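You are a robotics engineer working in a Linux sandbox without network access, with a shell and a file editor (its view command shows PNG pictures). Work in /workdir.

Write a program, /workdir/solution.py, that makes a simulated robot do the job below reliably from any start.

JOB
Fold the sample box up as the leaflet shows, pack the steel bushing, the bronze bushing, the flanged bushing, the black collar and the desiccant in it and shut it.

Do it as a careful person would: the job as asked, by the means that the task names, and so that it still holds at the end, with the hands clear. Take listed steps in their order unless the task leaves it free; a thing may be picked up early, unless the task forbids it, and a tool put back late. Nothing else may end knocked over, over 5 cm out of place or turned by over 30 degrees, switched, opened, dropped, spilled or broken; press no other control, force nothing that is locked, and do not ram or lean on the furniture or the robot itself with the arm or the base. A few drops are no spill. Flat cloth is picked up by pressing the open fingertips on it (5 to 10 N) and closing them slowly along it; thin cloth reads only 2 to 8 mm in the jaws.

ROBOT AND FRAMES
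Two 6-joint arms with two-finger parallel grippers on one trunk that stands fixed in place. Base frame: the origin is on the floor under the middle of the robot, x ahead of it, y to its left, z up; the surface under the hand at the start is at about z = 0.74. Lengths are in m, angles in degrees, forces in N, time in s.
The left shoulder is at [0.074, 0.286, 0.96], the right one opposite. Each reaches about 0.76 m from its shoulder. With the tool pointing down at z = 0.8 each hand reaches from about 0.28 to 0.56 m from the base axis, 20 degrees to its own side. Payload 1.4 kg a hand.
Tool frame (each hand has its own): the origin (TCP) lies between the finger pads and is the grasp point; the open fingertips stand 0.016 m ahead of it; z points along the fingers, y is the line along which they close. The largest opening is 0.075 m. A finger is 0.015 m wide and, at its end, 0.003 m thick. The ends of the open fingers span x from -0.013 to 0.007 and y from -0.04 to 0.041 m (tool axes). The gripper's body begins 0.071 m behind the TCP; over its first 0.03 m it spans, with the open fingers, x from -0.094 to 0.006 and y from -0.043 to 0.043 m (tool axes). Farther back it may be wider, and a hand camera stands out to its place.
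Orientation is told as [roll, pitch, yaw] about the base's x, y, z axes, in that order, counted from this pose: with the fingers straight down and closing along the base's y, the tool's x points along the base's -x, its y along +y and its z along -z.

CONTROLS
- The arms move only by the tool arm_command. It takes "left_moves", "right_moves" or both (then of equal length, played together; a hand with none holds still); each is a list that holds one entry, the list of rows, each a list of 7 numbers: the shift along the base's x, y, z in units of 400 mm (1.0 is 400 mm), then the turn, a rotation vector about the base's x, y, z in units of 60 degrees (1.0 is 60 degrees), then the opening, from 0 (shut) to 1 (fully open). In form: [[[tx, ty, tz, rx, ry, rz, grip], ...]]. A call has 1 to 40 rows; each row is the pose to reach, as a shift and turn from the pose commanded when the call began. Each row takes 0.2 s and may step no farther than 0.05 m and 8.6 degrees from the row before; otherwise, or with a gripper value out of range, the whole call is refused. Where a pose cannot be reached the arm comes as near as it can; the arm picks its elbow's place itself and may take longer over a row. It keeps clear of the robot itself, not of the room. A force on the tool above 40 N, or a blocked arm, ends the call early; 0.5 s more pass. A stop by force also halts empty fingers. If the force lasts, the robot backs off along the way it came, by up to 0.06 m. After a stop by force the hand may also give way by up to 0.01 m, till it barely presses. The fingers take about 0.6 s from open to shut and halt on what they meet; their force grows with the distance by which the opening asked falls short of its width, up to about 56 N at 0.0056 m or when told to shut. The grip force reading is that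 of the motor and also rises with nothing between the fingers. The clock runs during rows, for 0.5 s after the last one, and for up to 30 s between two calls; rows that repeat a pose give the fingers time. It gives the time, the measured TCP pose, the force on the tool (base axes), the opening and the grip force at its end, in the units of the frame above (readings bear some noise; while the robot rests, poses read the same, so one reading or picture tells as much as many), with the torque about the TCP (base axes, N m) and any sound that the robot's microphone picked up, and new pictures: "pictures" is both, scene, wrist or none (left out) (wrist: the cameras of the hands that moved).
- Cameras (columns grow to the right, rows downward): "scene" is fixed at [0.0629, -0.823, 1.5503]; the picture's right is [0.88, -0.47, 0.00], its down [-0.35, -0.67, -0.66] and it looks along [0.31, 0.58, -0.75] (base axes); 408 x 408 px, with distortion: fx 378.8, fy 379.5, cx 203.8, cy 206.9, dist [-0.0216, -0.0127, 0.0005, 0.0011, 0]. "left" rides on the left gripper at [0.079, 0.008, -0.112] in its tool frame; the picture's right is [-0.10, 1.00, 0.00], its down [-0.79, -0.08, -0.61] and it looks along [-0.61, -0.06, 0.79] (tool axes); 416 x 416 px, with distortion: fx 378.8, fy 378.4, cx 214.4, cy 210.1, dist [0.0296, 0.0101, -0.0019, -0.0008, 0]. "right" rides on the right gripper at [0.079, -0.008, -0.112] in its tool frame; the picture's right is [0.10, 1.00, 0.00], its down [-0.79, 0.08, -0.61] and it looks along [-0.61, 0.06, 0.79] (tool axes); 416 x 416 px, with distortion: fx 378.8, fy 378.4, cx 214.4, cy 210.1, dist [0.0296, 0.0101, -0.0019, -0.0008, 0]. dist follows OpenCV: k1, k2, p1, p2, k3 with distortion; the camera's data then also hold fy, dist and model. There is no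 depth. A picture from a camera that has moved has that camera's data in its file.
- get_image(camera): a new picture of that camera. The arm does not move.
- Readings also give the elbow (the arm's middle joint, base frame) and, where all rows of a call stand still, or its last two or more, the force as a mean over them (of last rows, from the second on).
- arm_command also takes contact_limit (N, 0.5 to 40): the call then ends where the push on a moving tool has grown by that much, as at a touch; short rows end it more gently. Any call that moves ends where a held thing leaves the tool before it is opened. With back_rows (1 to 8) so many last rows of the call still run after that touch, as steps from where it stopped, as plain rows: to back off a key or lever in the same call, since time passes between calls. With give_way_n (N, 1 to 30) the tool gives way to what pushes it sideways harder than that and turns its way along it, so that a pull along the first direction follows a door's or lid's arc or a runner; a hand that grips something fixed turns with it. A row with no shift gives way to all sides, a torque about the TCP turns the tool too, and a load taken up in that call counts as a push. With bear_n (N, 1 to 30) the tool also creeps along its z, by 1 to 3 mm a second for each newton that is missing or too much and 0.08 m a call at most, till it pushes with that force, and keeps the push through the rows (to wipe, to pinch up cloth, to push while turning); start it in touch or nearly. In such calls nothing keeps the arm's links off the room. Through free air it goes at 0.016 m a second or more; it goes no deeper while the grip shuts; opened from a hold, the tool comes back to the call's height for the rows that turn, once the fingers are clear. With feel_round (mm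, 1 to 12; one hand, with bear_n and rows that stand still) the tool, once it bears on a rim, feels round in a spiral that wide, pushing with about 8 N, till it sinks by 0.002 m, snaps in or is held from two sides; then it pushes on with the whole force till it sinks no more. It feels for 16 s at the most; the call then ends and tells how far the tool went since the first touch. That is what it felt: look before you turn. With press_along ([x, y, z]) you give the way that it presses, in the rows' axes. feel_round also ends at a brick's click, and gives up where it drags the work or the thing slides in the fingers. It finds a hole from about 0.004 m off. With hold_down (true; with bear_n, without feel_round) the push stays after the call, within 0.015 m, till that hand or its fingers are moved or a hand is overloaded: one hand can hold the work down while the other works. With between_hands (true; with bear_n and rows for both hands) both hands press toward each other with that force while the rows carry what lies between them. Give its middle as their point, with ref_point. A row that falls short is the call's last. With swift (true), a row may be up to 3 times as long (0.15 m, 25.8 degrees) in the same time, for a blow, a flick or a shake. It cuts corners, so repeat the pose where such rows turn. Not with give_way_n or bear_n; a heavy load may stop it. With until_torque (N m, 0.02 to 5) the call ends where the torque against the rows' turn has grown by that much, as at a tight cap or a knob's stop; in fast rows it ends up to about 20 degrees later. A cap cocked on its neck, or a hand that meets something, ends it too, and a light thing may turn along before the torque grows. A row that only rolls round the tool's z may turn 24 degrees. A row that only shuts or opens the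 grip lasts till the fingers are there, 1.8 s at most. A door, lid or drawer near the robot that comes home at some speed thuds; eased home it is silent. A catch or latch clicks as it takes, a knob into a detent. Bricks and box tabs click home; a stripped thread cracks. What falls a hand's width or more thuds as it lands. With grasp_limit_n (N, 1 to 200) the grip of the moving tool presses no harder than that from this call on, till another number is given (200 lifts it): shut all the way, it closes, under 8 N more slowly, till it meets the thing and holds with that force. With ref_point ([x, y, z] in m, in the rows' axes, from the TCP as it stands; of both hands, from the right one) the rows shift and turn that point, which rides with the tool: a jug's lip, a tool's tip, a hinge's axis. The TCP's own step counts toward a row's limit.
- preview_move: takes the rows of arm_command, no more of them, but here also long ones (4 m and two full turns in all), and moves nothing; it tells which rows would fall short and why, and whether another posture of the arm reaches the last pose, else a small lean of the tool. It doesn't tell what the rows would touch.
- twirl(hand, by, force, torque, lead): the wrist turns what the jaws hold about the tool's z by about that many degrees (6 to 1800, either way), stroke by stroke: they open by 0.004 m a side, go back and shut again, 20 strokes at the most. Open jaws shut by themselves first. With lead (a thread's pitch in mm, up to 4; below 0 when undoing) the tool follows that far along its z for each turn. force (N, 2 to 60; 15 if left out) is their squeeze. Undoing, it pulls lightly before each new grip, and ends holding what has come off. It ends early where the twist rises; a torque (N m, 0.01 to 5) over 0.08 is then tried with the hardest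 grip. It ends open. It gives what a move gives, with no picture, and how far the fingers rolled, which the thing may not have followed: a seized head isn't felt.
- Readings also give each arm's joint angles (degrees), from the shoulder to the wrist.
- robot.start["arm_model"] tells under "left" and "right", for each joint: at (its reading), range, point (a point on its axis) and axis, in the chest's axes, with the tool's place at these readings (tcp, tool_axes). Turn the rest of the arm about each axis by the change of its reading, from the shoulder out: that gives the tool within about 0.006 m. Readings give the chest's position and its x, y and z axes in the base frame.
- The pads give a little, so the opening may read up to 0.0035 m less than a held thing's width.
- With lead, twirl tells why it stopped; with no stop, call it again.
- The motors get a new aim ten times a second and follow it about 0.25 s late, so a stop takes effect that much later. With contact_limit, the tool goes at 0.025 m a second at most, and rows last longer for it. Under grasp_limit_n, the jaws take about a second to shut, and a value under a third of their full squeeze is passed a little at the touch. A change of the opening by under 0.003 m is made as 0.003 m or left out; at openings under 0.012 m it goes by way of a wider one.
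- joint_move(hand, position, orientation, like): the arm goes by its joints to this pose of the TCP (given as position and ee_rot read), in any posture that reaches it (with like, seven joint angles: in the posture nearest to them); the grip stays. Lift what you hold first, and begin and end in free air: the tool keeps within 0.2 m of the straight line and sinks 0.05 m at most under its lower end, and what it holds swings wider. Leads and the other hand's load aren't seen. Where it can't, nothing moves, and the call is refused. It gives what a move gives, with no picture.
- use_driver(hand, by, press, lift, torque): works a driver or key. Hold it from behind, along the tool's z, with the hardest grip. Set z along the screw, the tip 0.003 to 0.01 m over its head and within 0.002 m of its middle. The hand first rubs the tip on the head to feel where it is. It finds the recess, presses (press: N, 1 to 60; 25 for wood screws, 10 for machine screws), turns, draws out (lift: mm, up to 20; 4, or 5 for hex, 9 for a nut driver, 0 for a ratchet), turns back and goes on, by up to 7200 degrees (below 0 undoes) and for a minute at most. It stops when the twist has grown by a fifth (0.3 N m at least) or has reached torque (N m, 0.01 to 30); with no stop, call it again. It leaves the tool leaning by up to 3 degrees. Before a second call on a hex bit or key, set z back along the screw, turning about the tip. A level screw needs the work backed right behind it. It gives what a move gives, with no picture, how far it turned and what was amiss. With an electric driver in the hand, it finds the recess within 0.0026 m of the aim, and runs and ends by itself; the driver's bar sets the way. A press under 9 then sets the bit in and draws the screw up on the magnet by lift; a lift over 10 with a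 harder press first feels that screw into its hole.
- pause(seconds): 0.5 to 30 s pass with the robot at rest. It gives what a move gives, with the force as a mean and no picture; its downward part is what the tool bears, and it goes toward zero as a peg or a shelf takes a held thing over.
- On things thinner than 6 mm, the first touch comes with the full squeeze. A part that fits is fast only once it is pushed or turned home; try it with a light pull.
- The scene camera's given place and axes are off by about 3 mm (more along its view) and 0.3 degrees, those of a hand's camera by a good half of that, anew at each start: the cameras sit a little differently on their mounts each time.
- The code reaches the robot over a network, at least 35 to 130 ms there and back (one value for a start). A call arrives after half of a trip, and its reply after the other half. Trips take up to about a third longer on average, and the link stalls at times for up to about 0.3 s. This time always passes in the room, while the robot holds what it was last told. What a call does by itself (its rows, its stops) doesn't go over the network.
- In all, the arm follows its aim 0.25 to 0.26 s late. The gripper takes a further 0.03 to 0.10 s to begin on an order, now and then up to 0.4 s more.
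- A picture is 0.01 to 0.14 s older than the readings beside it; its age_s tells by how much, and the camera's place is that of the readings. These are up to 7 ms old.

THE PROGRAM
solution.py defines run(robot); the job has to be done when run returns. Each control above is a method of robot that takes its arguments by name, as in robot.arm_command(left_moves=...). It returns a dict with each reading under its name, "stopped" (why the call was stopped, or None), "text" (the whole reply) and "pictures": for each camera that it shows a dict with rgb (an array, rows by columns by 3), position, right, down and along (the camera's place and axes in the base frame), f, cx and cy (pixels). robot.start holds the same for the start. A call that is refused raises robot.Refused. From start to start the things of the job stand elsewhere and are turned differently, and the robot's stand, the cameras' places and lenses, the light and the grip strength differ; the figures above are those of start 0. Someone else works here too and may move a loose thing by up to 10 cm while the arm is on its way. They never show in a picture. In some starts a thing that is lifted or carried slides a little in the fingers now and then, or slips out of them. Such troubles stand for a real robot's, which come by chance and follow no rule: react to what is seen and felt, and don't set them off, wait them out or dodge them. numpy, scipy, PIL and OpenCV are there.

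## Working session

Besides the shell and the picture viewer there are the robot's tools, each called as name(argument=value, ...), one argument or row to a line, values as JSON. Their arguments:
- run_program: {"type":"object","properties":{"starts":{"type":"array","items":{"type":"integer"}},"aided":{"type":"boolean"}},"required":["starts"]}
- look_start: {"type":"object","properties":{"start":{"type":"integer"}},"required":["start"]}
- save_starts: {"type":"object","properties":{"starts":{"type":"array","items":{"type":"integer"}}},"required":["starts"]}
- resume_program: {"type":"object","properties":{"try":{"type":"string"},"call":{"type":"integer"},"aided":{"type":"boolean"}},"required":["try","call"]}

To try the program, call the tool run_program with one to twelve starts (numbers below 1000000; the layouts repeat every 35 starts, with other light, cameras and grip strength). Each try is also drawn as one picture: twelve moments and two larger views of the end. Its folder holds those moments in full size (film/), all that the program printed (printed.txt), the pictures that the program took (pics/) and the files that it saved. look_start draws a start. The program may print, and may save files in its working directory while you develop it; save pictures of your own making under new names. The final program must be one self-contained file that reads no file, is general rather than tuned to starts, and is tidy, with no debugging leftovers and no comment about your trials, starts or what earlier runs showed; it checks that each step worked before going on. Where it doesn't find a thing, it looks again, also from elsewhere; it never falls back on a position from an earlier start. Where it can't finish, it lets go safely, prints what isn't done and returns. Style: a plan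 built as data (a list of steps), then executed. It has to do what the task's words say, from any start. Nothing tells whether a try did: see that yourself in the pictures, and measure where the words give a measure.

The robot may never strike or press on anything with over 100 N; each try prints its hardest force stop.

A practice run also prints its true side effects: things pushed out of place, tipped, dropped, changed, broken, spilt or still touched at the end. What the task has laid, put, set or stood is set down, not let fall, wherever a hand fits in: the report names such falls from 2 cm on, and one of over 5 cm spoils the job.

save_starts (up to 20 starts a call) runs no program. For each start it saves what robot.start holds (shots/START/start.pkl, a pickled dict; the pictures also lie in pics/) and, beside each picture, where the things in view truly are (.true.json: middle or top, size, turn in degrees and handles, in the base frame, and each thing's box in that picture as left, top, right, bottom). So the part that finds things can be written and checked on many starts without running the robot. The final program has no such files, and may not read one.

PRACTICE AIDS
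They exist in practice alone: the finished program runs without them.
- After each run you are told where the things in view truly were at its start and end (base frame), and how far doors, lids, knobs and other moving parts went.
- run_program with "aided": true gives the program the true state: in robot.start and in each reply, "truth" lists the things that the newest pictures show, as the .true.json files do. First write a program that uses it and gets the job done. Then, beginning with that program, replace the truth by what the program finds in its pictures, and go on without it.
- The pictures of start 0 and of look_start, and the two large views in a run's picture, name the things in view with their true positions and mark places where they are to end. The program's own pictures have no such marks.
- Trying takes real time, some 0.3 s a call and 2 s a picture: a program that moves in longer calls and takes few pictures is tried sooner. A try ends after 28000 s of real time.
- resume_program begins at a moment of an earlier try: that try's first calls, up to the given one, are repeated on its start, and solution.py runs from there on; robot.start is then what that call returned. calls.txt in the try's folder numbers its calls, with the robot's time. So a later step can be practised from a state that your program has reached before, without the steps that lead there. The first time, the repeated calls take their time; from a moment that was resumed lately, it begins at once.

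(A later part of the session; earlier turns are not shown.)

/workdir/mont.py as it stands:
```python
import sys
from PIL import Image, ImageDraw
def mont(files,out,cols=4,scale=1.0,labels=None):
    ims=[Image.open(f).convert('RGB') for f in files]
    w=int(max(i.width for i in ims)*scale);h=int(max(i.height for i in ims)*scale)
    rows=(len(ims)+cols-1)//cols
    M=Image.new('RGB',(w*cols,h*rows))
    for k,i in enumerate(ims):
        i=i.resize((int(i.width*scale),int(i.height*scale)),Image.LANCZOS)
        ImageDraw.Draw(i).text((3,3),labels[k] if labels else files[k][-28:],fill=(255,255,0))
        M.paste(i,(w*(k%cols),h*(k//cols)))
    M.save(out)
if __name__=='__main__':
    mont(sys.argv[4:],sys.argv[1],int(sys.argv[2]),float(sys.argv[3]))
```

View /workdir/v/a.png

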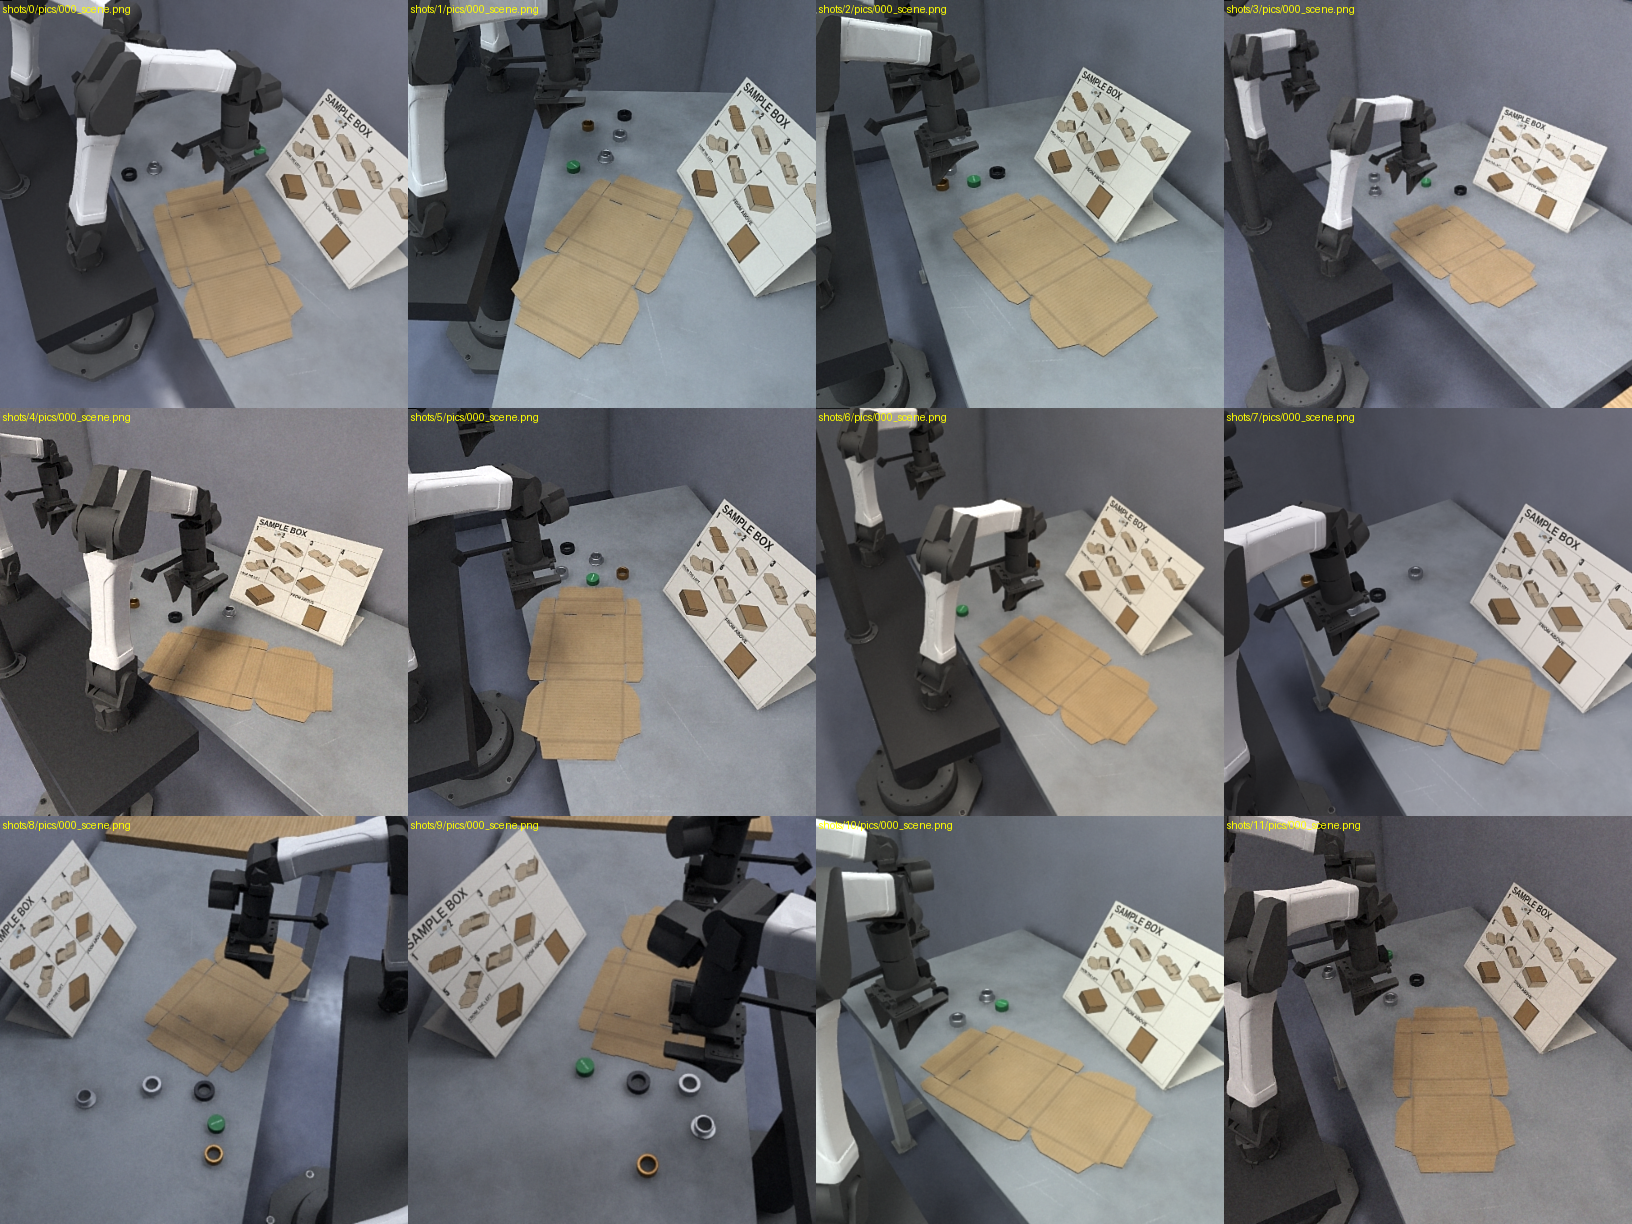

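View /workdir/v/b.png

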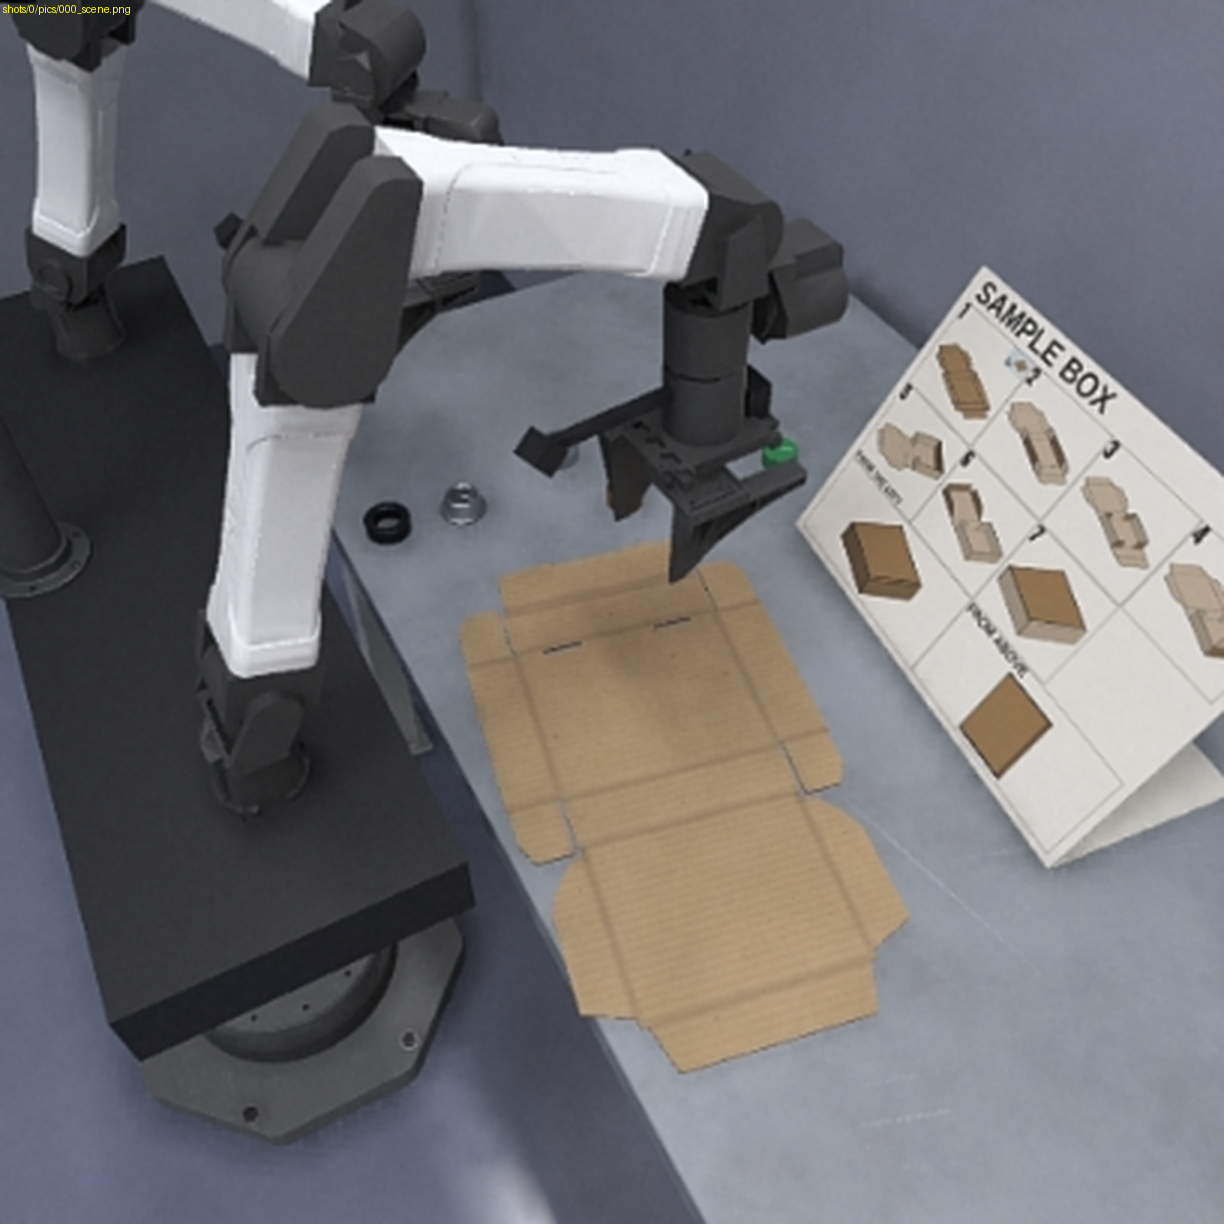

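```bash
cd /workdir; python3 - <<'E'
import json, numpy as np, collections
acc=collections.defaultdict(list)
for s in range(35):
    t=json.load(open(f'shots/{s}/pics/000_scene.true.json'))['things']
    d={x['name']:x for x in t}
    b=d['sample box']
    c=np.array(b['centre'])
    # yaw from pivots
    try:
        v=np.array(d['sample box inner wall']['handles'][0])-c
    except KeyError: continue
    a=np.arctan2(v[1],v[0])
    ey=np.array([np.cos(a),np.sin(a),0]); ex=np.array([ey[1],-ey[0],0]); R=np.stack([ex,ey,[0,0,1]])
    for n,x in d.items():
        if 'pivot' in x:
            acc[n].append(np.r_[R@(np.array(x['centre'])-c),R@(np.array(x['pivot'])-c),R@np.array(x['axis']),R@(np.array(x['handles'][0])-c) if 'handles' in x else [0,0,0], x['shut_open']])
        else: acc[n]
np.set_printoptions(precision=4,suppress=True,linewidth=200)
for n,v in acc.items():
    print(n,len(v), np.mean(v,0) if v else '')
import pickle
for s in range(35):
    d=pickle.load(open(f'shots/{s}/start.pkl','rb'))
    p=d['pictures']['scene']
    print(s,p['position'],p['along'],p['f'],p['rgb'].shape,d['pictures']['left']['f'],d['pictures']['left']['rgb'].shape,d['left_position'],d['right_position'],d['chest position'])
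E
python3 mont.py v/a.png 6 0.75 $(for i in $(seq 12 34); do echo shots/$i/pics/000_scene.png; done)
```

```text
sample box 0 
steel bushing 0 
sample box inside 0 
bronze bushing 0 
flanged bushing 0 
black collar 0 
desiccant 0 
sample box back wall 34 [ 0.0001 -0.1053  0.      0.     -0.0816  0.     -1.0004 -0.0006  0.      0.      0.      0.     90.      0.    ]
sample box front wall 34 [-0.      0.1054  0.      0.      0.0816  0.      1.0004  0.0006  0.      0.      0.      0.     90.      0.    ]
sample box right side 34 [-0.1202 -0.      0.     -0.0965 -0.0001  0.     -0.0006  1.0004  0.      0.      0.      0.     90.      0.    ]
sample box left side 18 [ 0.1201  0.      0.      0.0965  0.0001  0.      0.0002 -1.0012  0.      0.      0.      0.     90.      0.    ]
sample box wall top 34 [-0.      0.1322  0.      0.0001  0.1286  0.      1.0004  0.0006  0.      0.      0.      0.     90.      0.    ]
sample box right back ear 34 [-0.1199 -0.1047  0.     -0.1208 -0.0782  0.     -1.0004 -0.0006  0.     -0.1158 -0.1247  0.     90.      0.    ]
sample box left back ear 4 [ 0.1194 -0.1049  0.      0.1204 -0.0782  0.     -1.0004  0.0052  0.      0.1103 -0.1249  0.     90.      0.    ]
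sample box right front ear 34 [-0.12    0.1074  0.     -0.1208  0.0783  0.      1.0004  0.0006  0.     -0.1159  0.1302  0.     90.      0.    ]
sample box inner wall 34 [ 0.      0.1585  0.     -0.0001  0.1354  0.      1.0004  0.0006  0.      0.      0.1738  0.     90.      0.    ]
sample box right lid wing 17 [-0.1101 -0.2083  0.     -0.0919 -0.2055  0.     -0.0008  0.9994  0.     -0.1229 -0.2191  0.     90.      0.    ]
sample box lid 12 [ 0.0001 -0.2051  0.      0.0001 -0.1288  0.     -0.9989 -0.0007  0.      0.      0.      0.     90.      0.    ]
sample box left front ear 20 [ 0.12    0.1075  0.      0.1207  0.0782  0.      1.0013  0.0012  0.      0.1105  0.1302  0.     90.      0.    ]
0 [ 0.0629 -0.823   1.5503] [ 0.3084  0.5803 -0.7537] 378.8 (408, 408, 3) 378.8 (416, 416, 3) [0.2705, 0.0419, 0.953] [0.3775, -0.2973, 0.9517] [0.0001, -0.0001, 0.96]
1 [ 0.4235 -0.7903  1.4712] [-0.013   0.6974 -0.7165] 400.0 (408, 408, 3) 378.8 (416, 416, 3) [0.2951, 0.1593, 0.99] [0.2708, -0.0423, 0.9923] [0.0001, 0.0, 0.9598]
2 [ 0.2046 -0.8702  1.4297] [ 0.2986  0.725  -0.6206] 423.7 (408, 408, 3) 378.8 (416, 416, 3) [0.2925, 0.1638, 0.9895] [0.312, -0.1188, 0.952] [0.0002, 0.0, 0.9599]
3 [-0.3363 -1.3317  1.8268] [ 0.4565  0.6761 -0.5783] 535.1 (408, 408, 3) 378.8 (416, 416, 3) [0.2703, 0.4482, 1.0034] [0.3556, -0.1701, 0.9523] [-0.0, -0.0002, 0.96]
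4 [-0.1118 -0.7472  1.411 ] [ 0.559   0.5981 -0.5743] 348.0 (408, 408, 3) 378.8 (416, 416, 3) [0.2724, 0.4471, 0.9876] [0.339, -0.1952, 0.9522] [-0.0003, -0.0002, 0.96]
5 [ 0.3312 -0.745   1.5422] [ 0.2001  0.6126 -0.7646] 383.3 (408, 408, 3) 378.8 (416, 416, 3) [0.259, 0.4663, 1.0079] [0.3065, -0.1297, 0.9522] [-0.0001, -0.0001, 0.9599]
6 [-0.0881 -1.0361  1.7987] [ 0.3299  0.6593 -0.6757] 501.1 (408, 408, 3) 378.8 (416, 416, 3) [0.265, 0.4618, 0.9764] [0.3065, -0.1299, 0.9512] [0.0001, 0.0001, 0.9599]
7 [ 0.1763 -0.6819  1.5689] [ 0.3872  0.6019 -0.6984] 435.9 (408, 408, 3) 378.8 (416, 416, 3) [0.2336, 0.4936, 0.9737] [0.3152, -0.1022, 0.9514] [-0.0001, 0.0001, 0.9601]
8 [0.3176 0.4933 1.7199] [ 0.1339 -0.5947 -0.7927] 490.3 (408, 408, 3) 378.8 (416, 416, 3) [0.2898, 0.4202, 0.9953] [0.3511, -0.2759, 0.9515] [-0.0002, 0.0001, 0.9601]
9 [0.4367 0.5184 1.5695] [ 0.0614 -0.604  -0.7946] 467.2 (408, 408, 3) 378.8 (416, 416, 3) [0.3082, 0.1322, 1.0045] [0.2906, -0.163, 1.0142] [-0.0001, 0.0001, 0.96]
10 [ 0.0814 -0.6336  1.3996] [ 0.5007  0.6314 -0.5921] 419.4 (408, 408, 3) 378.8 (416, 416, 3) [0.3693, 0.227, 0.9513] [0.2701, -0.0401, 0.952] [-0.0, -0.0001, 0.9601]
11 [ 0.1741 -0.7605  1.5455] [ 0.3092  0.6384 -0.7049] 401.5 (408, 408, 3) 378.8 (416, 416, 3) [0.3512, 0.1793, 0.9514] [0.3205, -0.0847, 0.952] [0.0002, -0.0001, 0.9601]
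12 [ 0.104  -0.6579  1.4415] [ 0.4054  0.6578 -0.6347] 491.3 (408, 408, 3) 378.8 (416, 416, 3) [0.2844, 0.2764, 1.007] [0.2686, -0.0412, 0.9928] [-0.0001, -0.0, 0.96]
13 [-0.0499 -1.0736  1.5902] [ 0.3209  0.7519 -0.5759] 491.7 (408, 408, 3) 378.8 (416, 416, 3) [0.3118, 0.2462, 0.9832] [0.2685, -0.0454, 0.9509] [-0.0, -0.0, 0.96]
14 [0.3865 0.6145 1.384 ] [ 0.0637 -0.762  -0.6444] 362.6 (408, 408, 3) 378.8 (416, 416, 3) [0.3082, 0.1313, 0.9521] [0.3156, -0.1072, 0.9835] [-0.0001, -0.0001, 0.9601]
15 [ 0.0091 -0.7878  1.4934] [ 0.5287  0.547  -0.6491] 414.5 (408, 408, 3) 378.8 (416, 416, 3) [0.3472, 0.1874, 0.9518] [0.3184, -0.0948, 0.9526] [-0.0, 0.0, 0.9601]
16 [ 0.0905 -0.7059  1.5351] [ 0.3784  0.5477 -0.7462] 370.5 (408, 408, 3) 378.8 (416, 416, 3) [0.3545, 0.2432, 0.9797] [0.2603, -0.0752, 1.0145] [-0.0001, -0.0002, 0.9599]
17 [ 0.0869 -0.8305  1.5423] [ 0.4525  0.5961 -0.6633] 428.7 (408, 408, 3) 378.8 (416, 416, 3) [0.3351, 0.5109, 0.9518] [0.3097, -0.1191, 0.9519] [0.0001, -0.0, 0.9601]
18 [ 0.0523 -0.5469  1.4685] [ 0.4859  0.5302 -0.6948] 399.3 (408, 408, 3) 378.8 (416, 416, 3) [0.374, 0.2698, 0.9522] [0.2712, -0.0053, 0.9533] [-0.0001, -0.0001, 0.9602]
19 [-0.2426 -1.2203  1.9876] [ 0.3981  0.6248 -0.6717] 535.1 (408, 408, 3) 378.8 (416, 416, 3) [0.2821, 0.4362, 0.9993] [0.3185, -0.2329, 0.9987] [-0.0001, 0.0001, 0.96]
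20 [-0.0465 -1.0319  1.6037] [ 0.3688  0.7265 -0.5798] 535.1 (408, 408, 3) 378.8 (416, 416, 3) [0.3077, 0.5402, 0.9507] [0.3182, -0.1001, 0.951] [-0.0001, 0.0001, 0.9602]
21 [ 0.1495 -0.8087  1.4561] [ 0.437   0.6668 -0.6037] 422.0 (408, 408, 3) 378.8 (416, 416, 3) [0.3612, 0.1574, 0.9507] [0.3041, -0.1348, 1.0138] [0.0, -0.0, 0.9602]
22 [ 0.2991 -0.797   1.5257] [ 0.1966  0.6427 -0.7404] 380.3 (408, 408, 3) 378.8 (416, 416, 3) [0.2699, 0.4593, 1.0014] [0.355, -0.1698, 0.9524] [-0.0, -0.0001, 0.9601]
23 [ 0.3682 -0.945   1.3757] [ 0.1135  0.8009 -0.588 ] 391.8 (408, 408, 3) 378.8 (416, 416, 3) [0.302, 0.144, 0.9717] [0.3054, -0.132, 0.9503] [-0.0, -0.0, 0.96]
24 [-0.2179 -1.4085  1.7618] [ 0.4226  0.7126 -0.56  ] 535.1 (408, 408, 3) 378.8 (416, 416, 3) [0.3235, 0.0775, 0.9521] [0.3555, -0.2502, 0.9504] [0.0, -0.0001, 0.96]
25 [ 0.3896 -0.6502  1.5282] [ 0.1345  0.6813 -0.7195] 459.7 (408, 408, 3) 378.8 (416, 416, 3) [0.3548, 0.2839, 0.9502] [0.3219, -0.0871, 0.9518] [0.0001, 0.0, 0.9601]
26 [-0.0189 -0.9068  1.4012] [ 0.346   0.7255 -0.595 ] 372.2 (408, 408, 3) 378.8 (416, 416, 3) [0.311, 0.1167, 0.9523] [0.3052, -0.1299, 0.9975] [-0.0001, -0.0001, 0.9598]
27 [0.2886 0.6563 1.6368] [ 0.209  -0.6602 -0.7214] 535.1 (408, 408, 3) 378.8 (416, 416, 3) [0.3319, 0.5155, 0.9517] [0.303, -0.1368, 0.9802] [-0.0002, -0.0002, 0.9599]
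28 [0.2498 0.5752 1.6738] [ 0.1654 -0.6362 -0.7536] 535.1 (408, 408, 3) 378.8 (416, 416, 3) [0.2724, 0.4492, 1.0028] [0.3001, -0.1455, 0.9816] [0.0001, -0.0001, 0.9599]
29 [ 0.2055 -1.1491  1.5141] [ 0.2402  0.8092 -0.5362] 535.1 (408, 408, 3) 378.8 (416, 416, 3) [0.3256, 0.2257, 1.0115] [0.3187, -0.0933, 0.9756] [0.0001, -0.0, 0.9599]
30 [-0.0027 -1.0651  1.5512] [ 0.368   0.7734 -0.5162] 480.4 (408, 408, 3) 378.8 (416, 416, 3) [0.3158, 0.2357, 0.9876] [0.2679, -0.0567, 0.9522] [0.0001, 0.0003, 0.96]
31 [ 0.1085 -0.649   1.5204] [ 0.3943  0.4798 -0.7838] 419.2 (408, 408, 3) 378.8 (416, 416, 3) [0.3442, 0.1928, 0.9515] [0.2688, -0.0501, 0.9516] [0.0, 0.0001, 0.9597]
32 [-0.0177 -1.1842  1.5963] [ 0.2773  0.743  -0.6091] 535.1 (408, 408, 3) 378.8 (416, 416, 3) [0.3026, 0.1452, 0.9755] [0.3492, -0.1831, 0.952] [-0.0001, -0.0002, 0.9599]
33 [ 0.1562 -0.7111  1.6947] [ 0.2613  0.4657 -0.8455] 349.8 (408, 408, 3) 378.8 (416, 416, 3) [0.3651, 0.4618, 0.9537] [0.3409, -0.1981, 0.9519] [0.0, -0.0003, 0.9601]
34 [ 0.038  -0.8708  1.3613] [ 0.4698  0.6594 -0.5869] 427.3 (408, 408, 3) 378.8 (416, 416, 3) [0.3271, 0.075, 0.9513] [0.3429, -0.1945, 0.9509] [-0.0, 0.0, 0.96]
```

View /workdir/v/a.png

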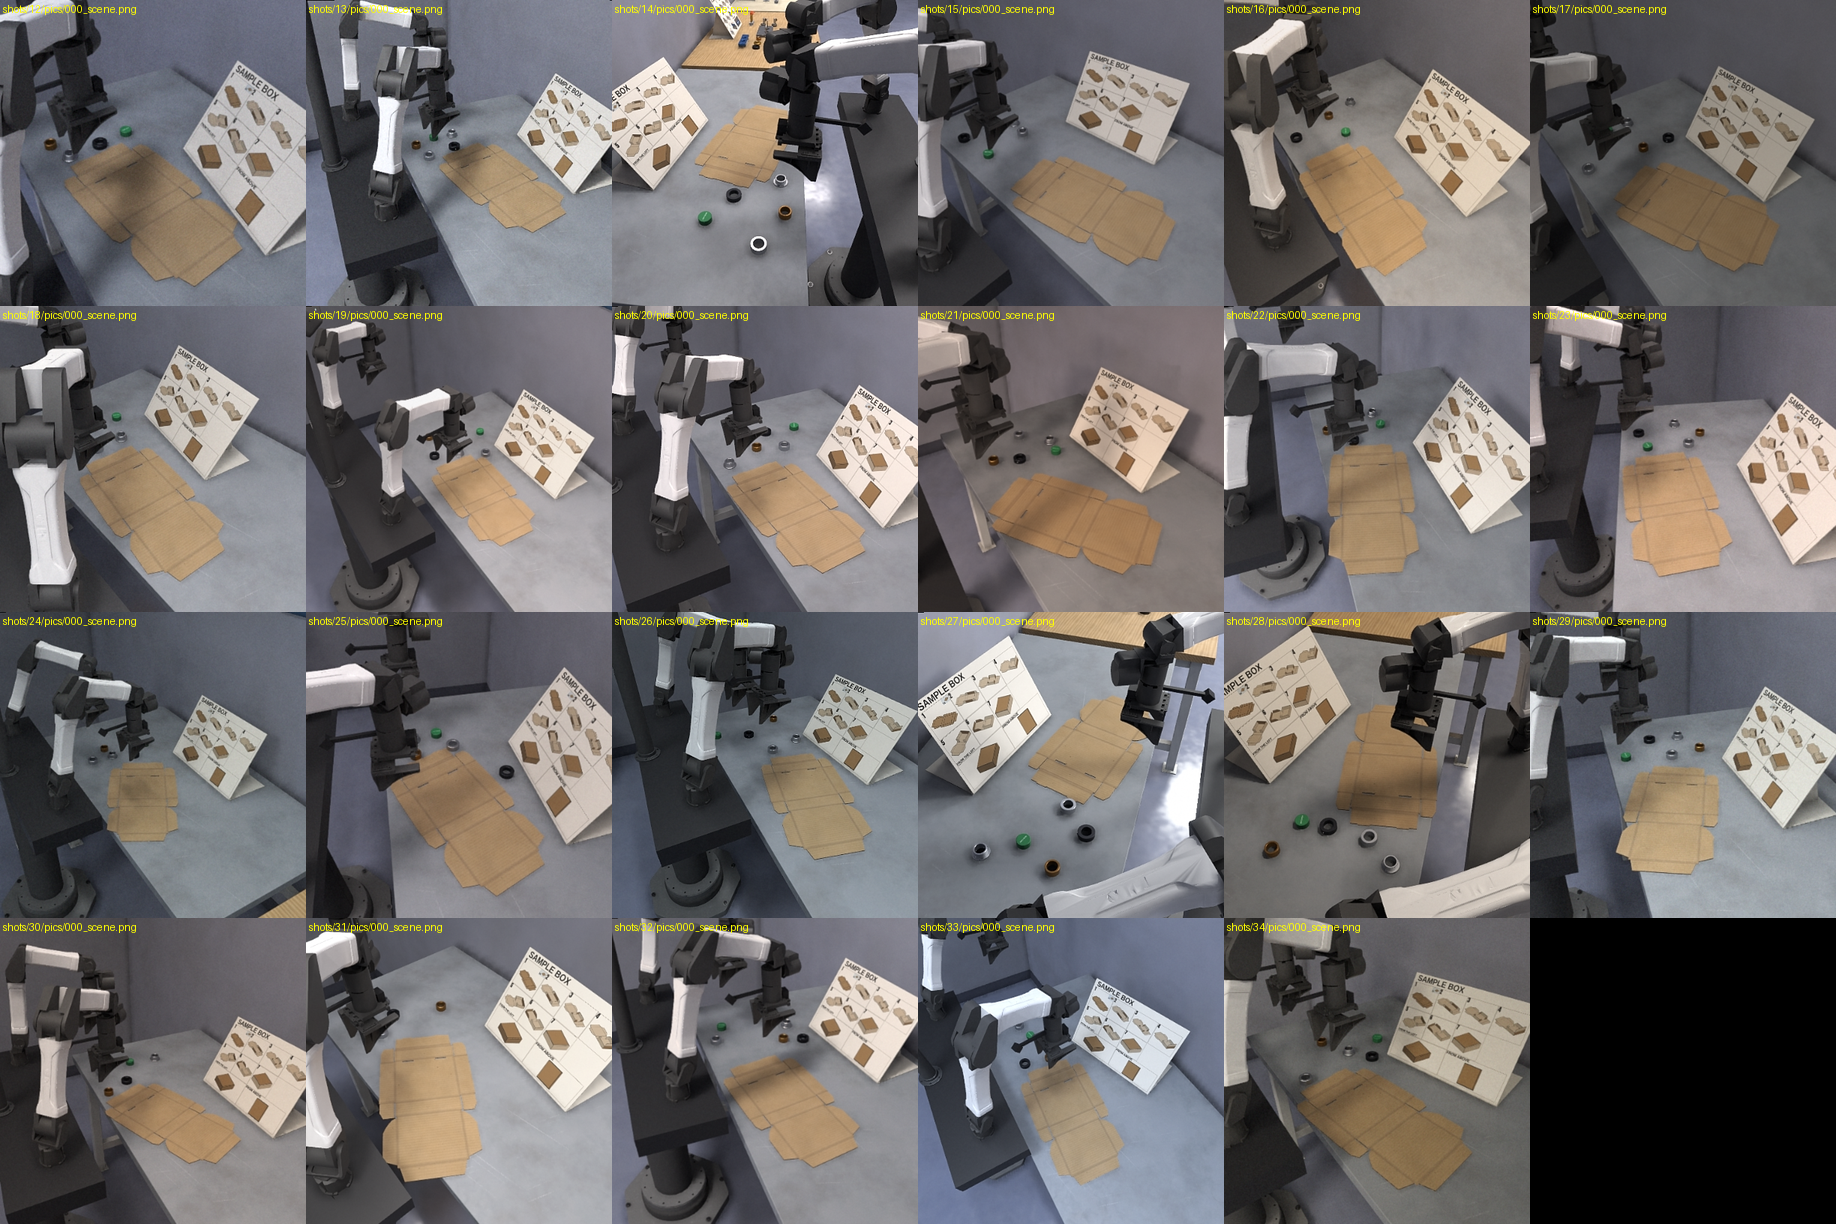

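```bash
cd /workdir; cat > lib0.py <<'E'
import numpy as np, cv2, pickle, time
from scipy.spatial.transform import Rotation as Rot
np.set_printoptions(precision=4,suppress=True,linewidth=200)
R0=np.diag([-1.,1,-1])
def rpy2R(r): return Rot.from_euler('xyz',r,degrees=True).as_matrix()@R0
def R2rpy(R): return Rot.from_matrix(R@R0.T).as_euler('xyz',degrees=True)
def rv(axis,deg): 
    a=np.array(axis,float); return Rot.from_rotvec(a/np.linalg.norm(a)*np.radians(deg)).as_matrix()
class Bot:
    def __init__(s,robot):
        s.r=robot; s.last=robot.start; s.n=0
        s.cmd={h:[np.array(s.last[h+'_position']),rpy2R(s.last[h+'_ee_rot']),s.last[h+'_grip_width']/0.075] for h in('left','right')}
        for h in s.cmd: s.cmd[h][2]=float(np.clip(s.cmd[h][2],0,1))
    def pose(s,h): return np.array(s.last[h+'_position']),rpy2R(s.last[h+'_ee_rot'])
    def rows(s,h,way,step=0.04,ang=7.5):
        p,R,g=s.cmd[h]; out=[]
        for w in way:
            p1=p if w[0] is None else np.array(w[0],float); R1=R if w[1] is None else w[1]; g1=g if len(w)<3 or w[2] is None else w[2]
            d=Rot.from_matrix(R1@R.T).as_rotvec()
            n=int(max(1,np.ceil(np.linalg.norm(p1-p)/step),np.ceil(np.degrees(np.linalg.norm(d))/ang)))
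            for k in range(1,n+1): out.append((p+(p1-p)*k/n,Rot.from_rotvec(d*k/n).as_matrix()@R,g1))
            p,R,g=p1,R1,g1
        return out
    def go(s,left=None,right=None,step=0.04,ang=7.5,pictures=None,tag='',**kw):
        rows={h:s.rows(h,w,step,ang) for h,w in(('left',left),('right',right)) if w is not None}
        n=max(len(v) for v in rows.values())
        for h in rows: rows[h]+= [rows[h][-1]]*(n-len(rows[h]))
        for a in range(0,n,40):
            args=dict(kw)
            for h,v in rows.items():
                p,R,g=s.cmd[h]
                args[h+'_moves']=[[[*map(float,(q-p)/0.4),*map(float,Rot.from_matrix(Q@R.T).as_rotvec(degrees=True)/60),float(gg)] for q,Q,gg in v[a:a+40]]]
            if pictures and a+40>=n: args['pictures']=pictures
            s.last=s.r.arm_command(**args)
            for h,v in rows.items(): s.cmd[h]=list(v[a:a+40][-1])
            if s.last['stopped']:
                print('STOPPED',s.last['stopped'])
                for h in rows: s.cmd[h][:2]=s.pose(h)
                break
        for h in rows:
            p,R=s.pose(h)
            print(tag,h,'t',s.last['time_s'],'p',p,'err',(p-s.cmd[h][0])*1000,'rerr',Rot.from_matrix(R@s.cmd[h][1].T).as_rotvec(degrees=True).round(1),'F',s.last[h+'_contact_force'],'w',s.last[h+'_grip_width'],s.last[h+'_joint angles'])
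        return s.last
E
cat > exp1.py <<'E'
def run(robot):
    b=Bot(robot)
    print(dir(robot))
    for p,r in [([0.45,-0.3,1.0],[0,-35,0]),([0.5,-0.22,0.98],[0,-40,0]),([0.52,-0.32,0.98],[0,-40,0]),([0.50,-0.42,0.98],[0,-40,0]),([0.5,-0.3,0.92],[0,-35,0]),([0.38,-0.3,1.0],[0,25,0]),([0.38,-0.5,1.0],[0,25,0])]:
        r=b.go(right=[(p,rpy2R(r))],pictures='wrist')
    print(r['text']); print(r.keys()); print(r['truth'])
    r=robot.get_image(camera='scene'); print(r.keys()); print(r['text'])
E
cat lib0.py exp1.py > solution.py
```

```text
(no output)
```

run_program(
  starts=[0],
  aided=true,
)

```text
start 0: the program ran to its end; ended at 10 s after 8 calls; force stops 0; side effects: none; picture: runs/004_start0/film.png
truly, at the start (base frame, m): sample box middle [0.381, -0.292, 0.741], turned 169.0 degrees; steel bushing middle [0.461, 0.037, 0.75], turned -98.0 degrees; sample box inside top [0.381, -0.293, 0.743], turned 169.0 degrees; bronze bushing middle [0.49, -0.059, 0.75], turned 61.0 degrees; flanged bushing middle [0.338, 0.009, 0.75], turned -151.0 degrees; black collar middle [0.26, 0.018, 0.748], turned 171.0 degrees; desiccant middle [0.666, -0.082, 0.75], turned -46.0 degrees; sample box back wall middle [0.361, -0.395, 0.741], turned to -0.0 degrees (shut 90.0, open 0.0); sample box front wall middle [0.402, -0.189, 0.741], turned to -0.0 degrees (shut 90.0, open 0.0); sample box right side middle [0.264, -0.268, 0.741], turned to 0.0 degrees (shut 90.0, open 0.0); sample box left side middle [0.499, -0.315, 0.741], turned to 0.0 degrees (shut 90.0, open 0.0); sample box wall top middle [0.407, -0.162, 0.741], turned to -0.0 degrees (shut 90.0, open 0.0); sample box right back ear middle [0.243, -0.371, 0.741], turned to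 0.0 degrees (shut 90.0, open 0.0); sample box left back ear middle [0.478, -0.418, 0.741], turned to 0.0 degrees (shut 90.0, open 0.0); sample box right front ear middle [0.285, -0.163, 0.741], turned to -0.0 degrees (shut 90.0, open 0.0); sample box inner wall middle [0.412, -0.136, 0.741], turned to 0.0 degrees (shut 90.0, open 0.0)
truly, at the end (base frame, m): sample box middle [0.381, -0.292, 0.741], turned 169.0 degrees; steel bushing middle [0.461, 0.037, 0.75], turned -98.0 degrees; sample box inside top [0.381, -0.293, 0.743], turned 169.0 degrees; bronze bushing middle [0.49, -0.059, 0.75], turned 61.0 degrees; flanged bushing middle [0.338, 0.009, 0.75], turned -151.0 degrees; black collar middle [0.26, 0.018, 0.748], turned 171.0 degrees; desiccant middle [0.666, -0.082, 0.75], turned -46.0 degrees; sample box back wall middle [0.361, -0.395, 0.741], turned to -0.0 degrees (shut 90.0, open 0.0); sample box left back ear middle [0.478, -0.418, 0.741], turned to 0.0 degrees (shut 90.0, open 0.0); sample box left side middle [0.499, -0.315, 0.741], turned to 0.0 degrees (shut 90.0, open 0.0); sample box lid middle [0.341, -0.493, 0.741], turned to 0.0 degrees (shut 90.0, open 0.0); sample box left lid wing middle [0.448, -0.518, 0.741], turned to 0.0 degrees (shut 90.0, open 0.0); sample box right back ear middle [0.243, -0.371, 0.741], turned to 0.0 degrees (shut 90.0, open 0.0); sample box front wall middle [0.402, -0.189, 0.741], turned to -0.0 degrees (shut 90.0, open 0.0); sample box right side middle [0.264, -0.268, 0.741], turned to 0.0 degrees (shut 90.0, open 0.0); sample box right front ear middle [0.285, -0.163, 0.741], turned to -0.0 degrees (shut 90.0, open 0.0)
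truly, parts that move: sample box back wall turns from 90 (shut) to 0 (open) degrees: -0 at the start, -0 to -0 on the way, -0 at the end; sample box front wall turns from 90 (shut) to 0 (open) degrees: -0 at the start, -0 to -0 on the way, -0 at the end; sample box right side turns from 90 (shut) to 0 (open) degrees: 0 at the start, 0 to 0 on the way, 0 at the end; sample box left side turns from 90 (shut) to 0 (open) degrees: 0 at the start, 0 to 0 on the way, 0 at the end; sample box wall top turns from 90 (shut) to 0 (open) degrees: -0 at the start, -0 to -0 on the way, -0 at the end; sample box right back ear turns from 90 (shut) to 0 (open) degrees: 0 at the start, 0 to 0 on the way, 0 at the end; sample box left back ear turns from 90 (shut) to 0 (open) degrees: 0 at the start, 0 to 0 on the way, 0 at the end; sample box right front ear turns from 90 (shut) to 0 (open) degrees: -0 at the start, -0 to -0 on the way, -0 at the end
ize': [0.166, 0.126], 'yaw': 169.0}, {'name': 'bronze bushing', 'centre': [0.49, -0.059, 0.75], 'size': [0.038, 0.038, 0.021], 'yaw': 61.0, 'tilt': 0, 'foot_top_z': [0.74, 0.761]}, {'name': 'flanged bushing', 'centre': [0.338, 0.009, 0.75], 'size': [0.048, 0.048, 0.021], 'yaw': -151.0, 'tilt': 0, 'foot_top_z': [0.74, 0.761]}, {'name': 'black collar', 'centre': [0.26, 0.018, 0.748], 'size': [0.047, 0.047, 0.017], 'yaw': 171.0, 'tilt': 0, 'foot_top_z': [0.74, 0.757]}, {'name': 'desiccant', 'centre': [0.666, -0.082, 0.75], 'size': [0.038, 0.038, 0.02], 'yaw': -46.0, 'tilt': 0, 'foot_top_z': [0.74, 0.76]}, {'name': 'sample box back wall', 'centre': [0.361, -0.395, 0.741], 'moves': 'turns', 'axis': [-0.98, 0.2, 0.0], 'pivot': [0.365, -0.372, 0.741], 'now': -0.0, 'shut_open': [90.0, 0.0]}, {'name': 'sample box left back ear', 'centre': [0.478,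 -0.418, 0.741], 'handles': [[0.465, -0.436, 0.741]], 'moves': 'turns', 'axis': [-0.98, 0.2, 0.0], 'pivot': [0.484, -0.392, 0.741], 'now': 0.0, 'shut_open': [90.0, 0.0]}, {'name': 'sample box left side', 'centre': [0.499, -0.315, 0.741], 'moves': 'turns', 'axis': [-0.2, -0.98, 0.0], 'pivot': [0.476, -0.311, 0.741], 'now': 0.0, 'shut_open': [90.0, 0.0]}, {'name': 'sample box lid', 'centre': [0.341, -0.493, 0.741], 'moves': 'turns', 'axis': [-0.98, 0.2, 0.0], 'pivot': [0.356, -0.418, 0.741], 'now': 0.0, 'shut_open': [90.0, 0.0]}, {'name': 'sample box left lid wing', 'centre': [0.448, -0.518, 0.741], 'handles': [[0.459, -0.531, 0.741]], 'moves': 'turns', 'axis': [-0.2, -0.98, 0.0], 'pivot': [0.431, -0.511, 0.741], 'now': 0.0, 'shut_open': [90.0, 0.0]}, {'name': 'sample box right back ear', 'centre': [0.243, -0.371, 0.741], 'handles': [[0.243, -0.391, 0.741]], 'moves': 'turns', 'axis': [-0.98, 0.2, 0.0], 'pivot': [0.248, -0.345, 0.741], 'now': 0.0, 'shut_open': [90.0, 0.0]}, {'name': 'sample box front wall', 'centre': [0.402, -0.189, 0.741], 'moves': 'turns', 'axis': [0.98, -0.2, 0.0], 'pivot': [0.397, -0.212, 0.741], 'now': -0.0, 'shut_open': [90.0, 0.0]}, {'name': 'sample box right side', 'centre': [0.264, -0.268, 0.741], 'moves': 'turns', 'axis': [0.2, 0.98, 0.0], 'pivot': [0.287, -0.273, 0.741], 'now': 0.0, 'shut_open': [90.0, 0.0]}, {'name': 'sample box right front ear', 'centre': [0.285, -0.163, 0.741], 'handles': [[0.293, -0.141, 0.741]], 'moves': 'turns', 'axis': [0.98, -0.2, 0.0], 'pivot': [0.278, -0.191, 0.741], 'now': -0.0, 'shut_open': [90.0, 0.0]}]
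dict_keys(['stopped', 'text', 'taken', 'truth', 'pictures'])
taken
```

```bash
cd /workdir; ls runs/004_start0 runs/004_start0/pics runs/004_start0/film; head -c 3000 runs/004_start0/printed.txt; cat runs/004_start0/calls.txt | cut -c1-200; python3 mont.py v/a.png 4 1.2 runs/004_start0/pics/00[1-9]*.png
```

```text
runs/004_start0:
calls.txt
film
film.png
pics
printed.txt
solution.py

runs/004_start0/film:
00_0s.png
01_0s.png
02_5s.png
03_5s.png
04_5s.png
05_5s.png
06_10s.png
07_10s.png
08_10s.png
09_10s.png
10_10s.png
11_10s.png

runs/004_start0/pics:
000_left.json
000_left.png
000_right.json
000_right.png
000_scene.json
000_scene.png
001_right.json
001_right.png
002_right.json
002_right.png
003_right.json
003_right.png
004_right.json
004_right.png
006_right.json
006_right.png
007_right.json
007_right.png
008_right.json
008_right.png
009_scene.json
009_scene.png
['Refused', '__class__', '__delattr__', '__dict__', '__dir__', '__doc__', '__eq__', '__firstlineno__', '__format__', '__ge__', '__getattr__', '__getattribute__', '__getstate__', '__gt__', '__hash__', '__init__', '__init_subclass__', '__le__', '__lt__', '__module__', '__ne__', '__new__', '__reduce__', '__reduce_ex__', '__repr__', '__setattr__', '__sizeof__', '__static_attributes__', '__str__', '__subclasshook__', '__weakref__', '_answer', '_n', 'start']
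 right t 1.6 p [ 0.4433 -0.2974  0.9965] err [-6.7  2.6 -3.5] rerr [0.4 2.7 0.9] F [4.1, -0.9, 2.5] w 0.0749 [0.1, 4.4, 0.0, 99.4, 44.0, 89.2, -0.4]
 right t 2.8 p [ 0.4844 -0.2213  0.9706] err [-15.6  -1.3  -9.4] rerr [-0.2  3.1  1.7] F [-4.9, -1.7, -2.9] w 0.0749 [12.1, 11.6, 0.0, 98.7, 33.1, 96.3, 8.3]
 right t 4.1 p [ 0.5103 -0.323   0.9759] err [-9.7 -3.  -4.1] rerr [-0.3  1.1 -2. ] F [-4.4, 0.1, -1.7] w 0.0749 [-3.0, 13.9, 0.0, 95.7, 31.4, 89.6, -1.0]
 right t 5.3 p [ 0.4971 -0.4218  0.9798] err [-2.9 -1.8 -0.2] rerr [-0.5 -0.2 -2.1] F [-6.2, 1.9, -3.0] w 0.0749 [-18.0, 14.0, 0.0, 95.1, 31.6, 80.1, -12.6]
 right t 6.8 p [ 0.4992 -0.2992  0.9287] err [-0.8  0.8  8.7] rerr [ 0.6 -0.2  1.7] F [1.2, 0.5, 1.9] w 0.0749 [-0.4, 15.9, 0.0, 102.4, 26.5, 88.3, -1.4]
 right t 8.6 p [ 0.4234 -0.2987  0.9721] err [ 43.4   1.3 -27.9] rerr [  0.5 -22.4  -0. ] F [-6.0, -0.8, -4.1] w 0.0749 [0.0, 34.1, 0.0, 62.5, 86.1, 89.5, -0.1]
 right t 9.7 p [ 0.4161 -0.3658  0.9746] err [ 36.1 134.2 -25.4] rerr [ -0.1 -21.9  -1.6] F [-8.3, 1.0, -3.4] w 0.0749 [-9.4, 34.3, 0.0, 61.7, 87.1, 90.2, -7.8]
time_s: 9.7
left_position: [0.2705, 0.0419, 0.953]
left_ee_rot: [-0.1, -0.7, -0.6]
left_contact_force: [-0.6, 0.7, -0.6]
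left_wrist_torque: [0.0, 0.0, -0.01]
left_grip_width: 0.0749
left_grasp_force: 0.0
left_joint angles: [45.7, 19.6, 0.0, 87.5, 72.3, 90.5, 45.0]
left_elbow: [0.1362, 0.222, 1.2091]
right_position: [0.4161, -0.3658, 0.9746]
right_ee_rot: [0.2, 3.1, -1.6]
right_contact_force: [-8.3, 1.0, -3.4]
right_wrist_torque: [0.09, -0.05, -0.07]
right_grip_width: 0.0749
right_grasp_force: 0.0
right_joint angles: [-9.4, 34.3, 0.0, 61.7, 87.1, 90.2, -7.8]
right_elbow: [0.2269, -0.328, 1.178]
right hand out of reach, approached as far as the arm can: row 2 (row 2: joint 4 at its end (1 is at the shoulder); short by 0.011 m and 0.0 degrees)
right joints allow a turn about the tool's z of: [130.0, -110.0]
chest position: [0.0001, -0.0002, 0.96]
chest axes: [[1.0, 0.0, 0.0], [0.0, 1.0, 0.0001], [0.0, -0.0001, 1.0]]
dict_keys(['stopped', 'text', 'time_s', 'left_position', 'left_ee_rot', 'left_contact_force', 'left_wrist_torque', 'left_grip_width', 'left_grasp_force', 'left_joint angles', 'left_elbow', 'right_position', 'right_ee_rot', 'right_contact_force', 'right_wrist_torque', 'right_grip_width', 'right_grasp_force', 'right_joint angles', 'right_elbow', 'right hand out of reach, approached as far as the arm can', "right joints allow a turn about the tool's z of", 'chest position', 'chest axes', 'truth', 'pictures'])
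[{'name':1 1.6 s arm_command
2 2.8 s arm_command
3 4.1 s arm_command
4 5.3 s arm_command
5 6.8 s arm_command
6 8.6 s arm_command
7 9.7 s arm_command
8 9.8 s get_image
```

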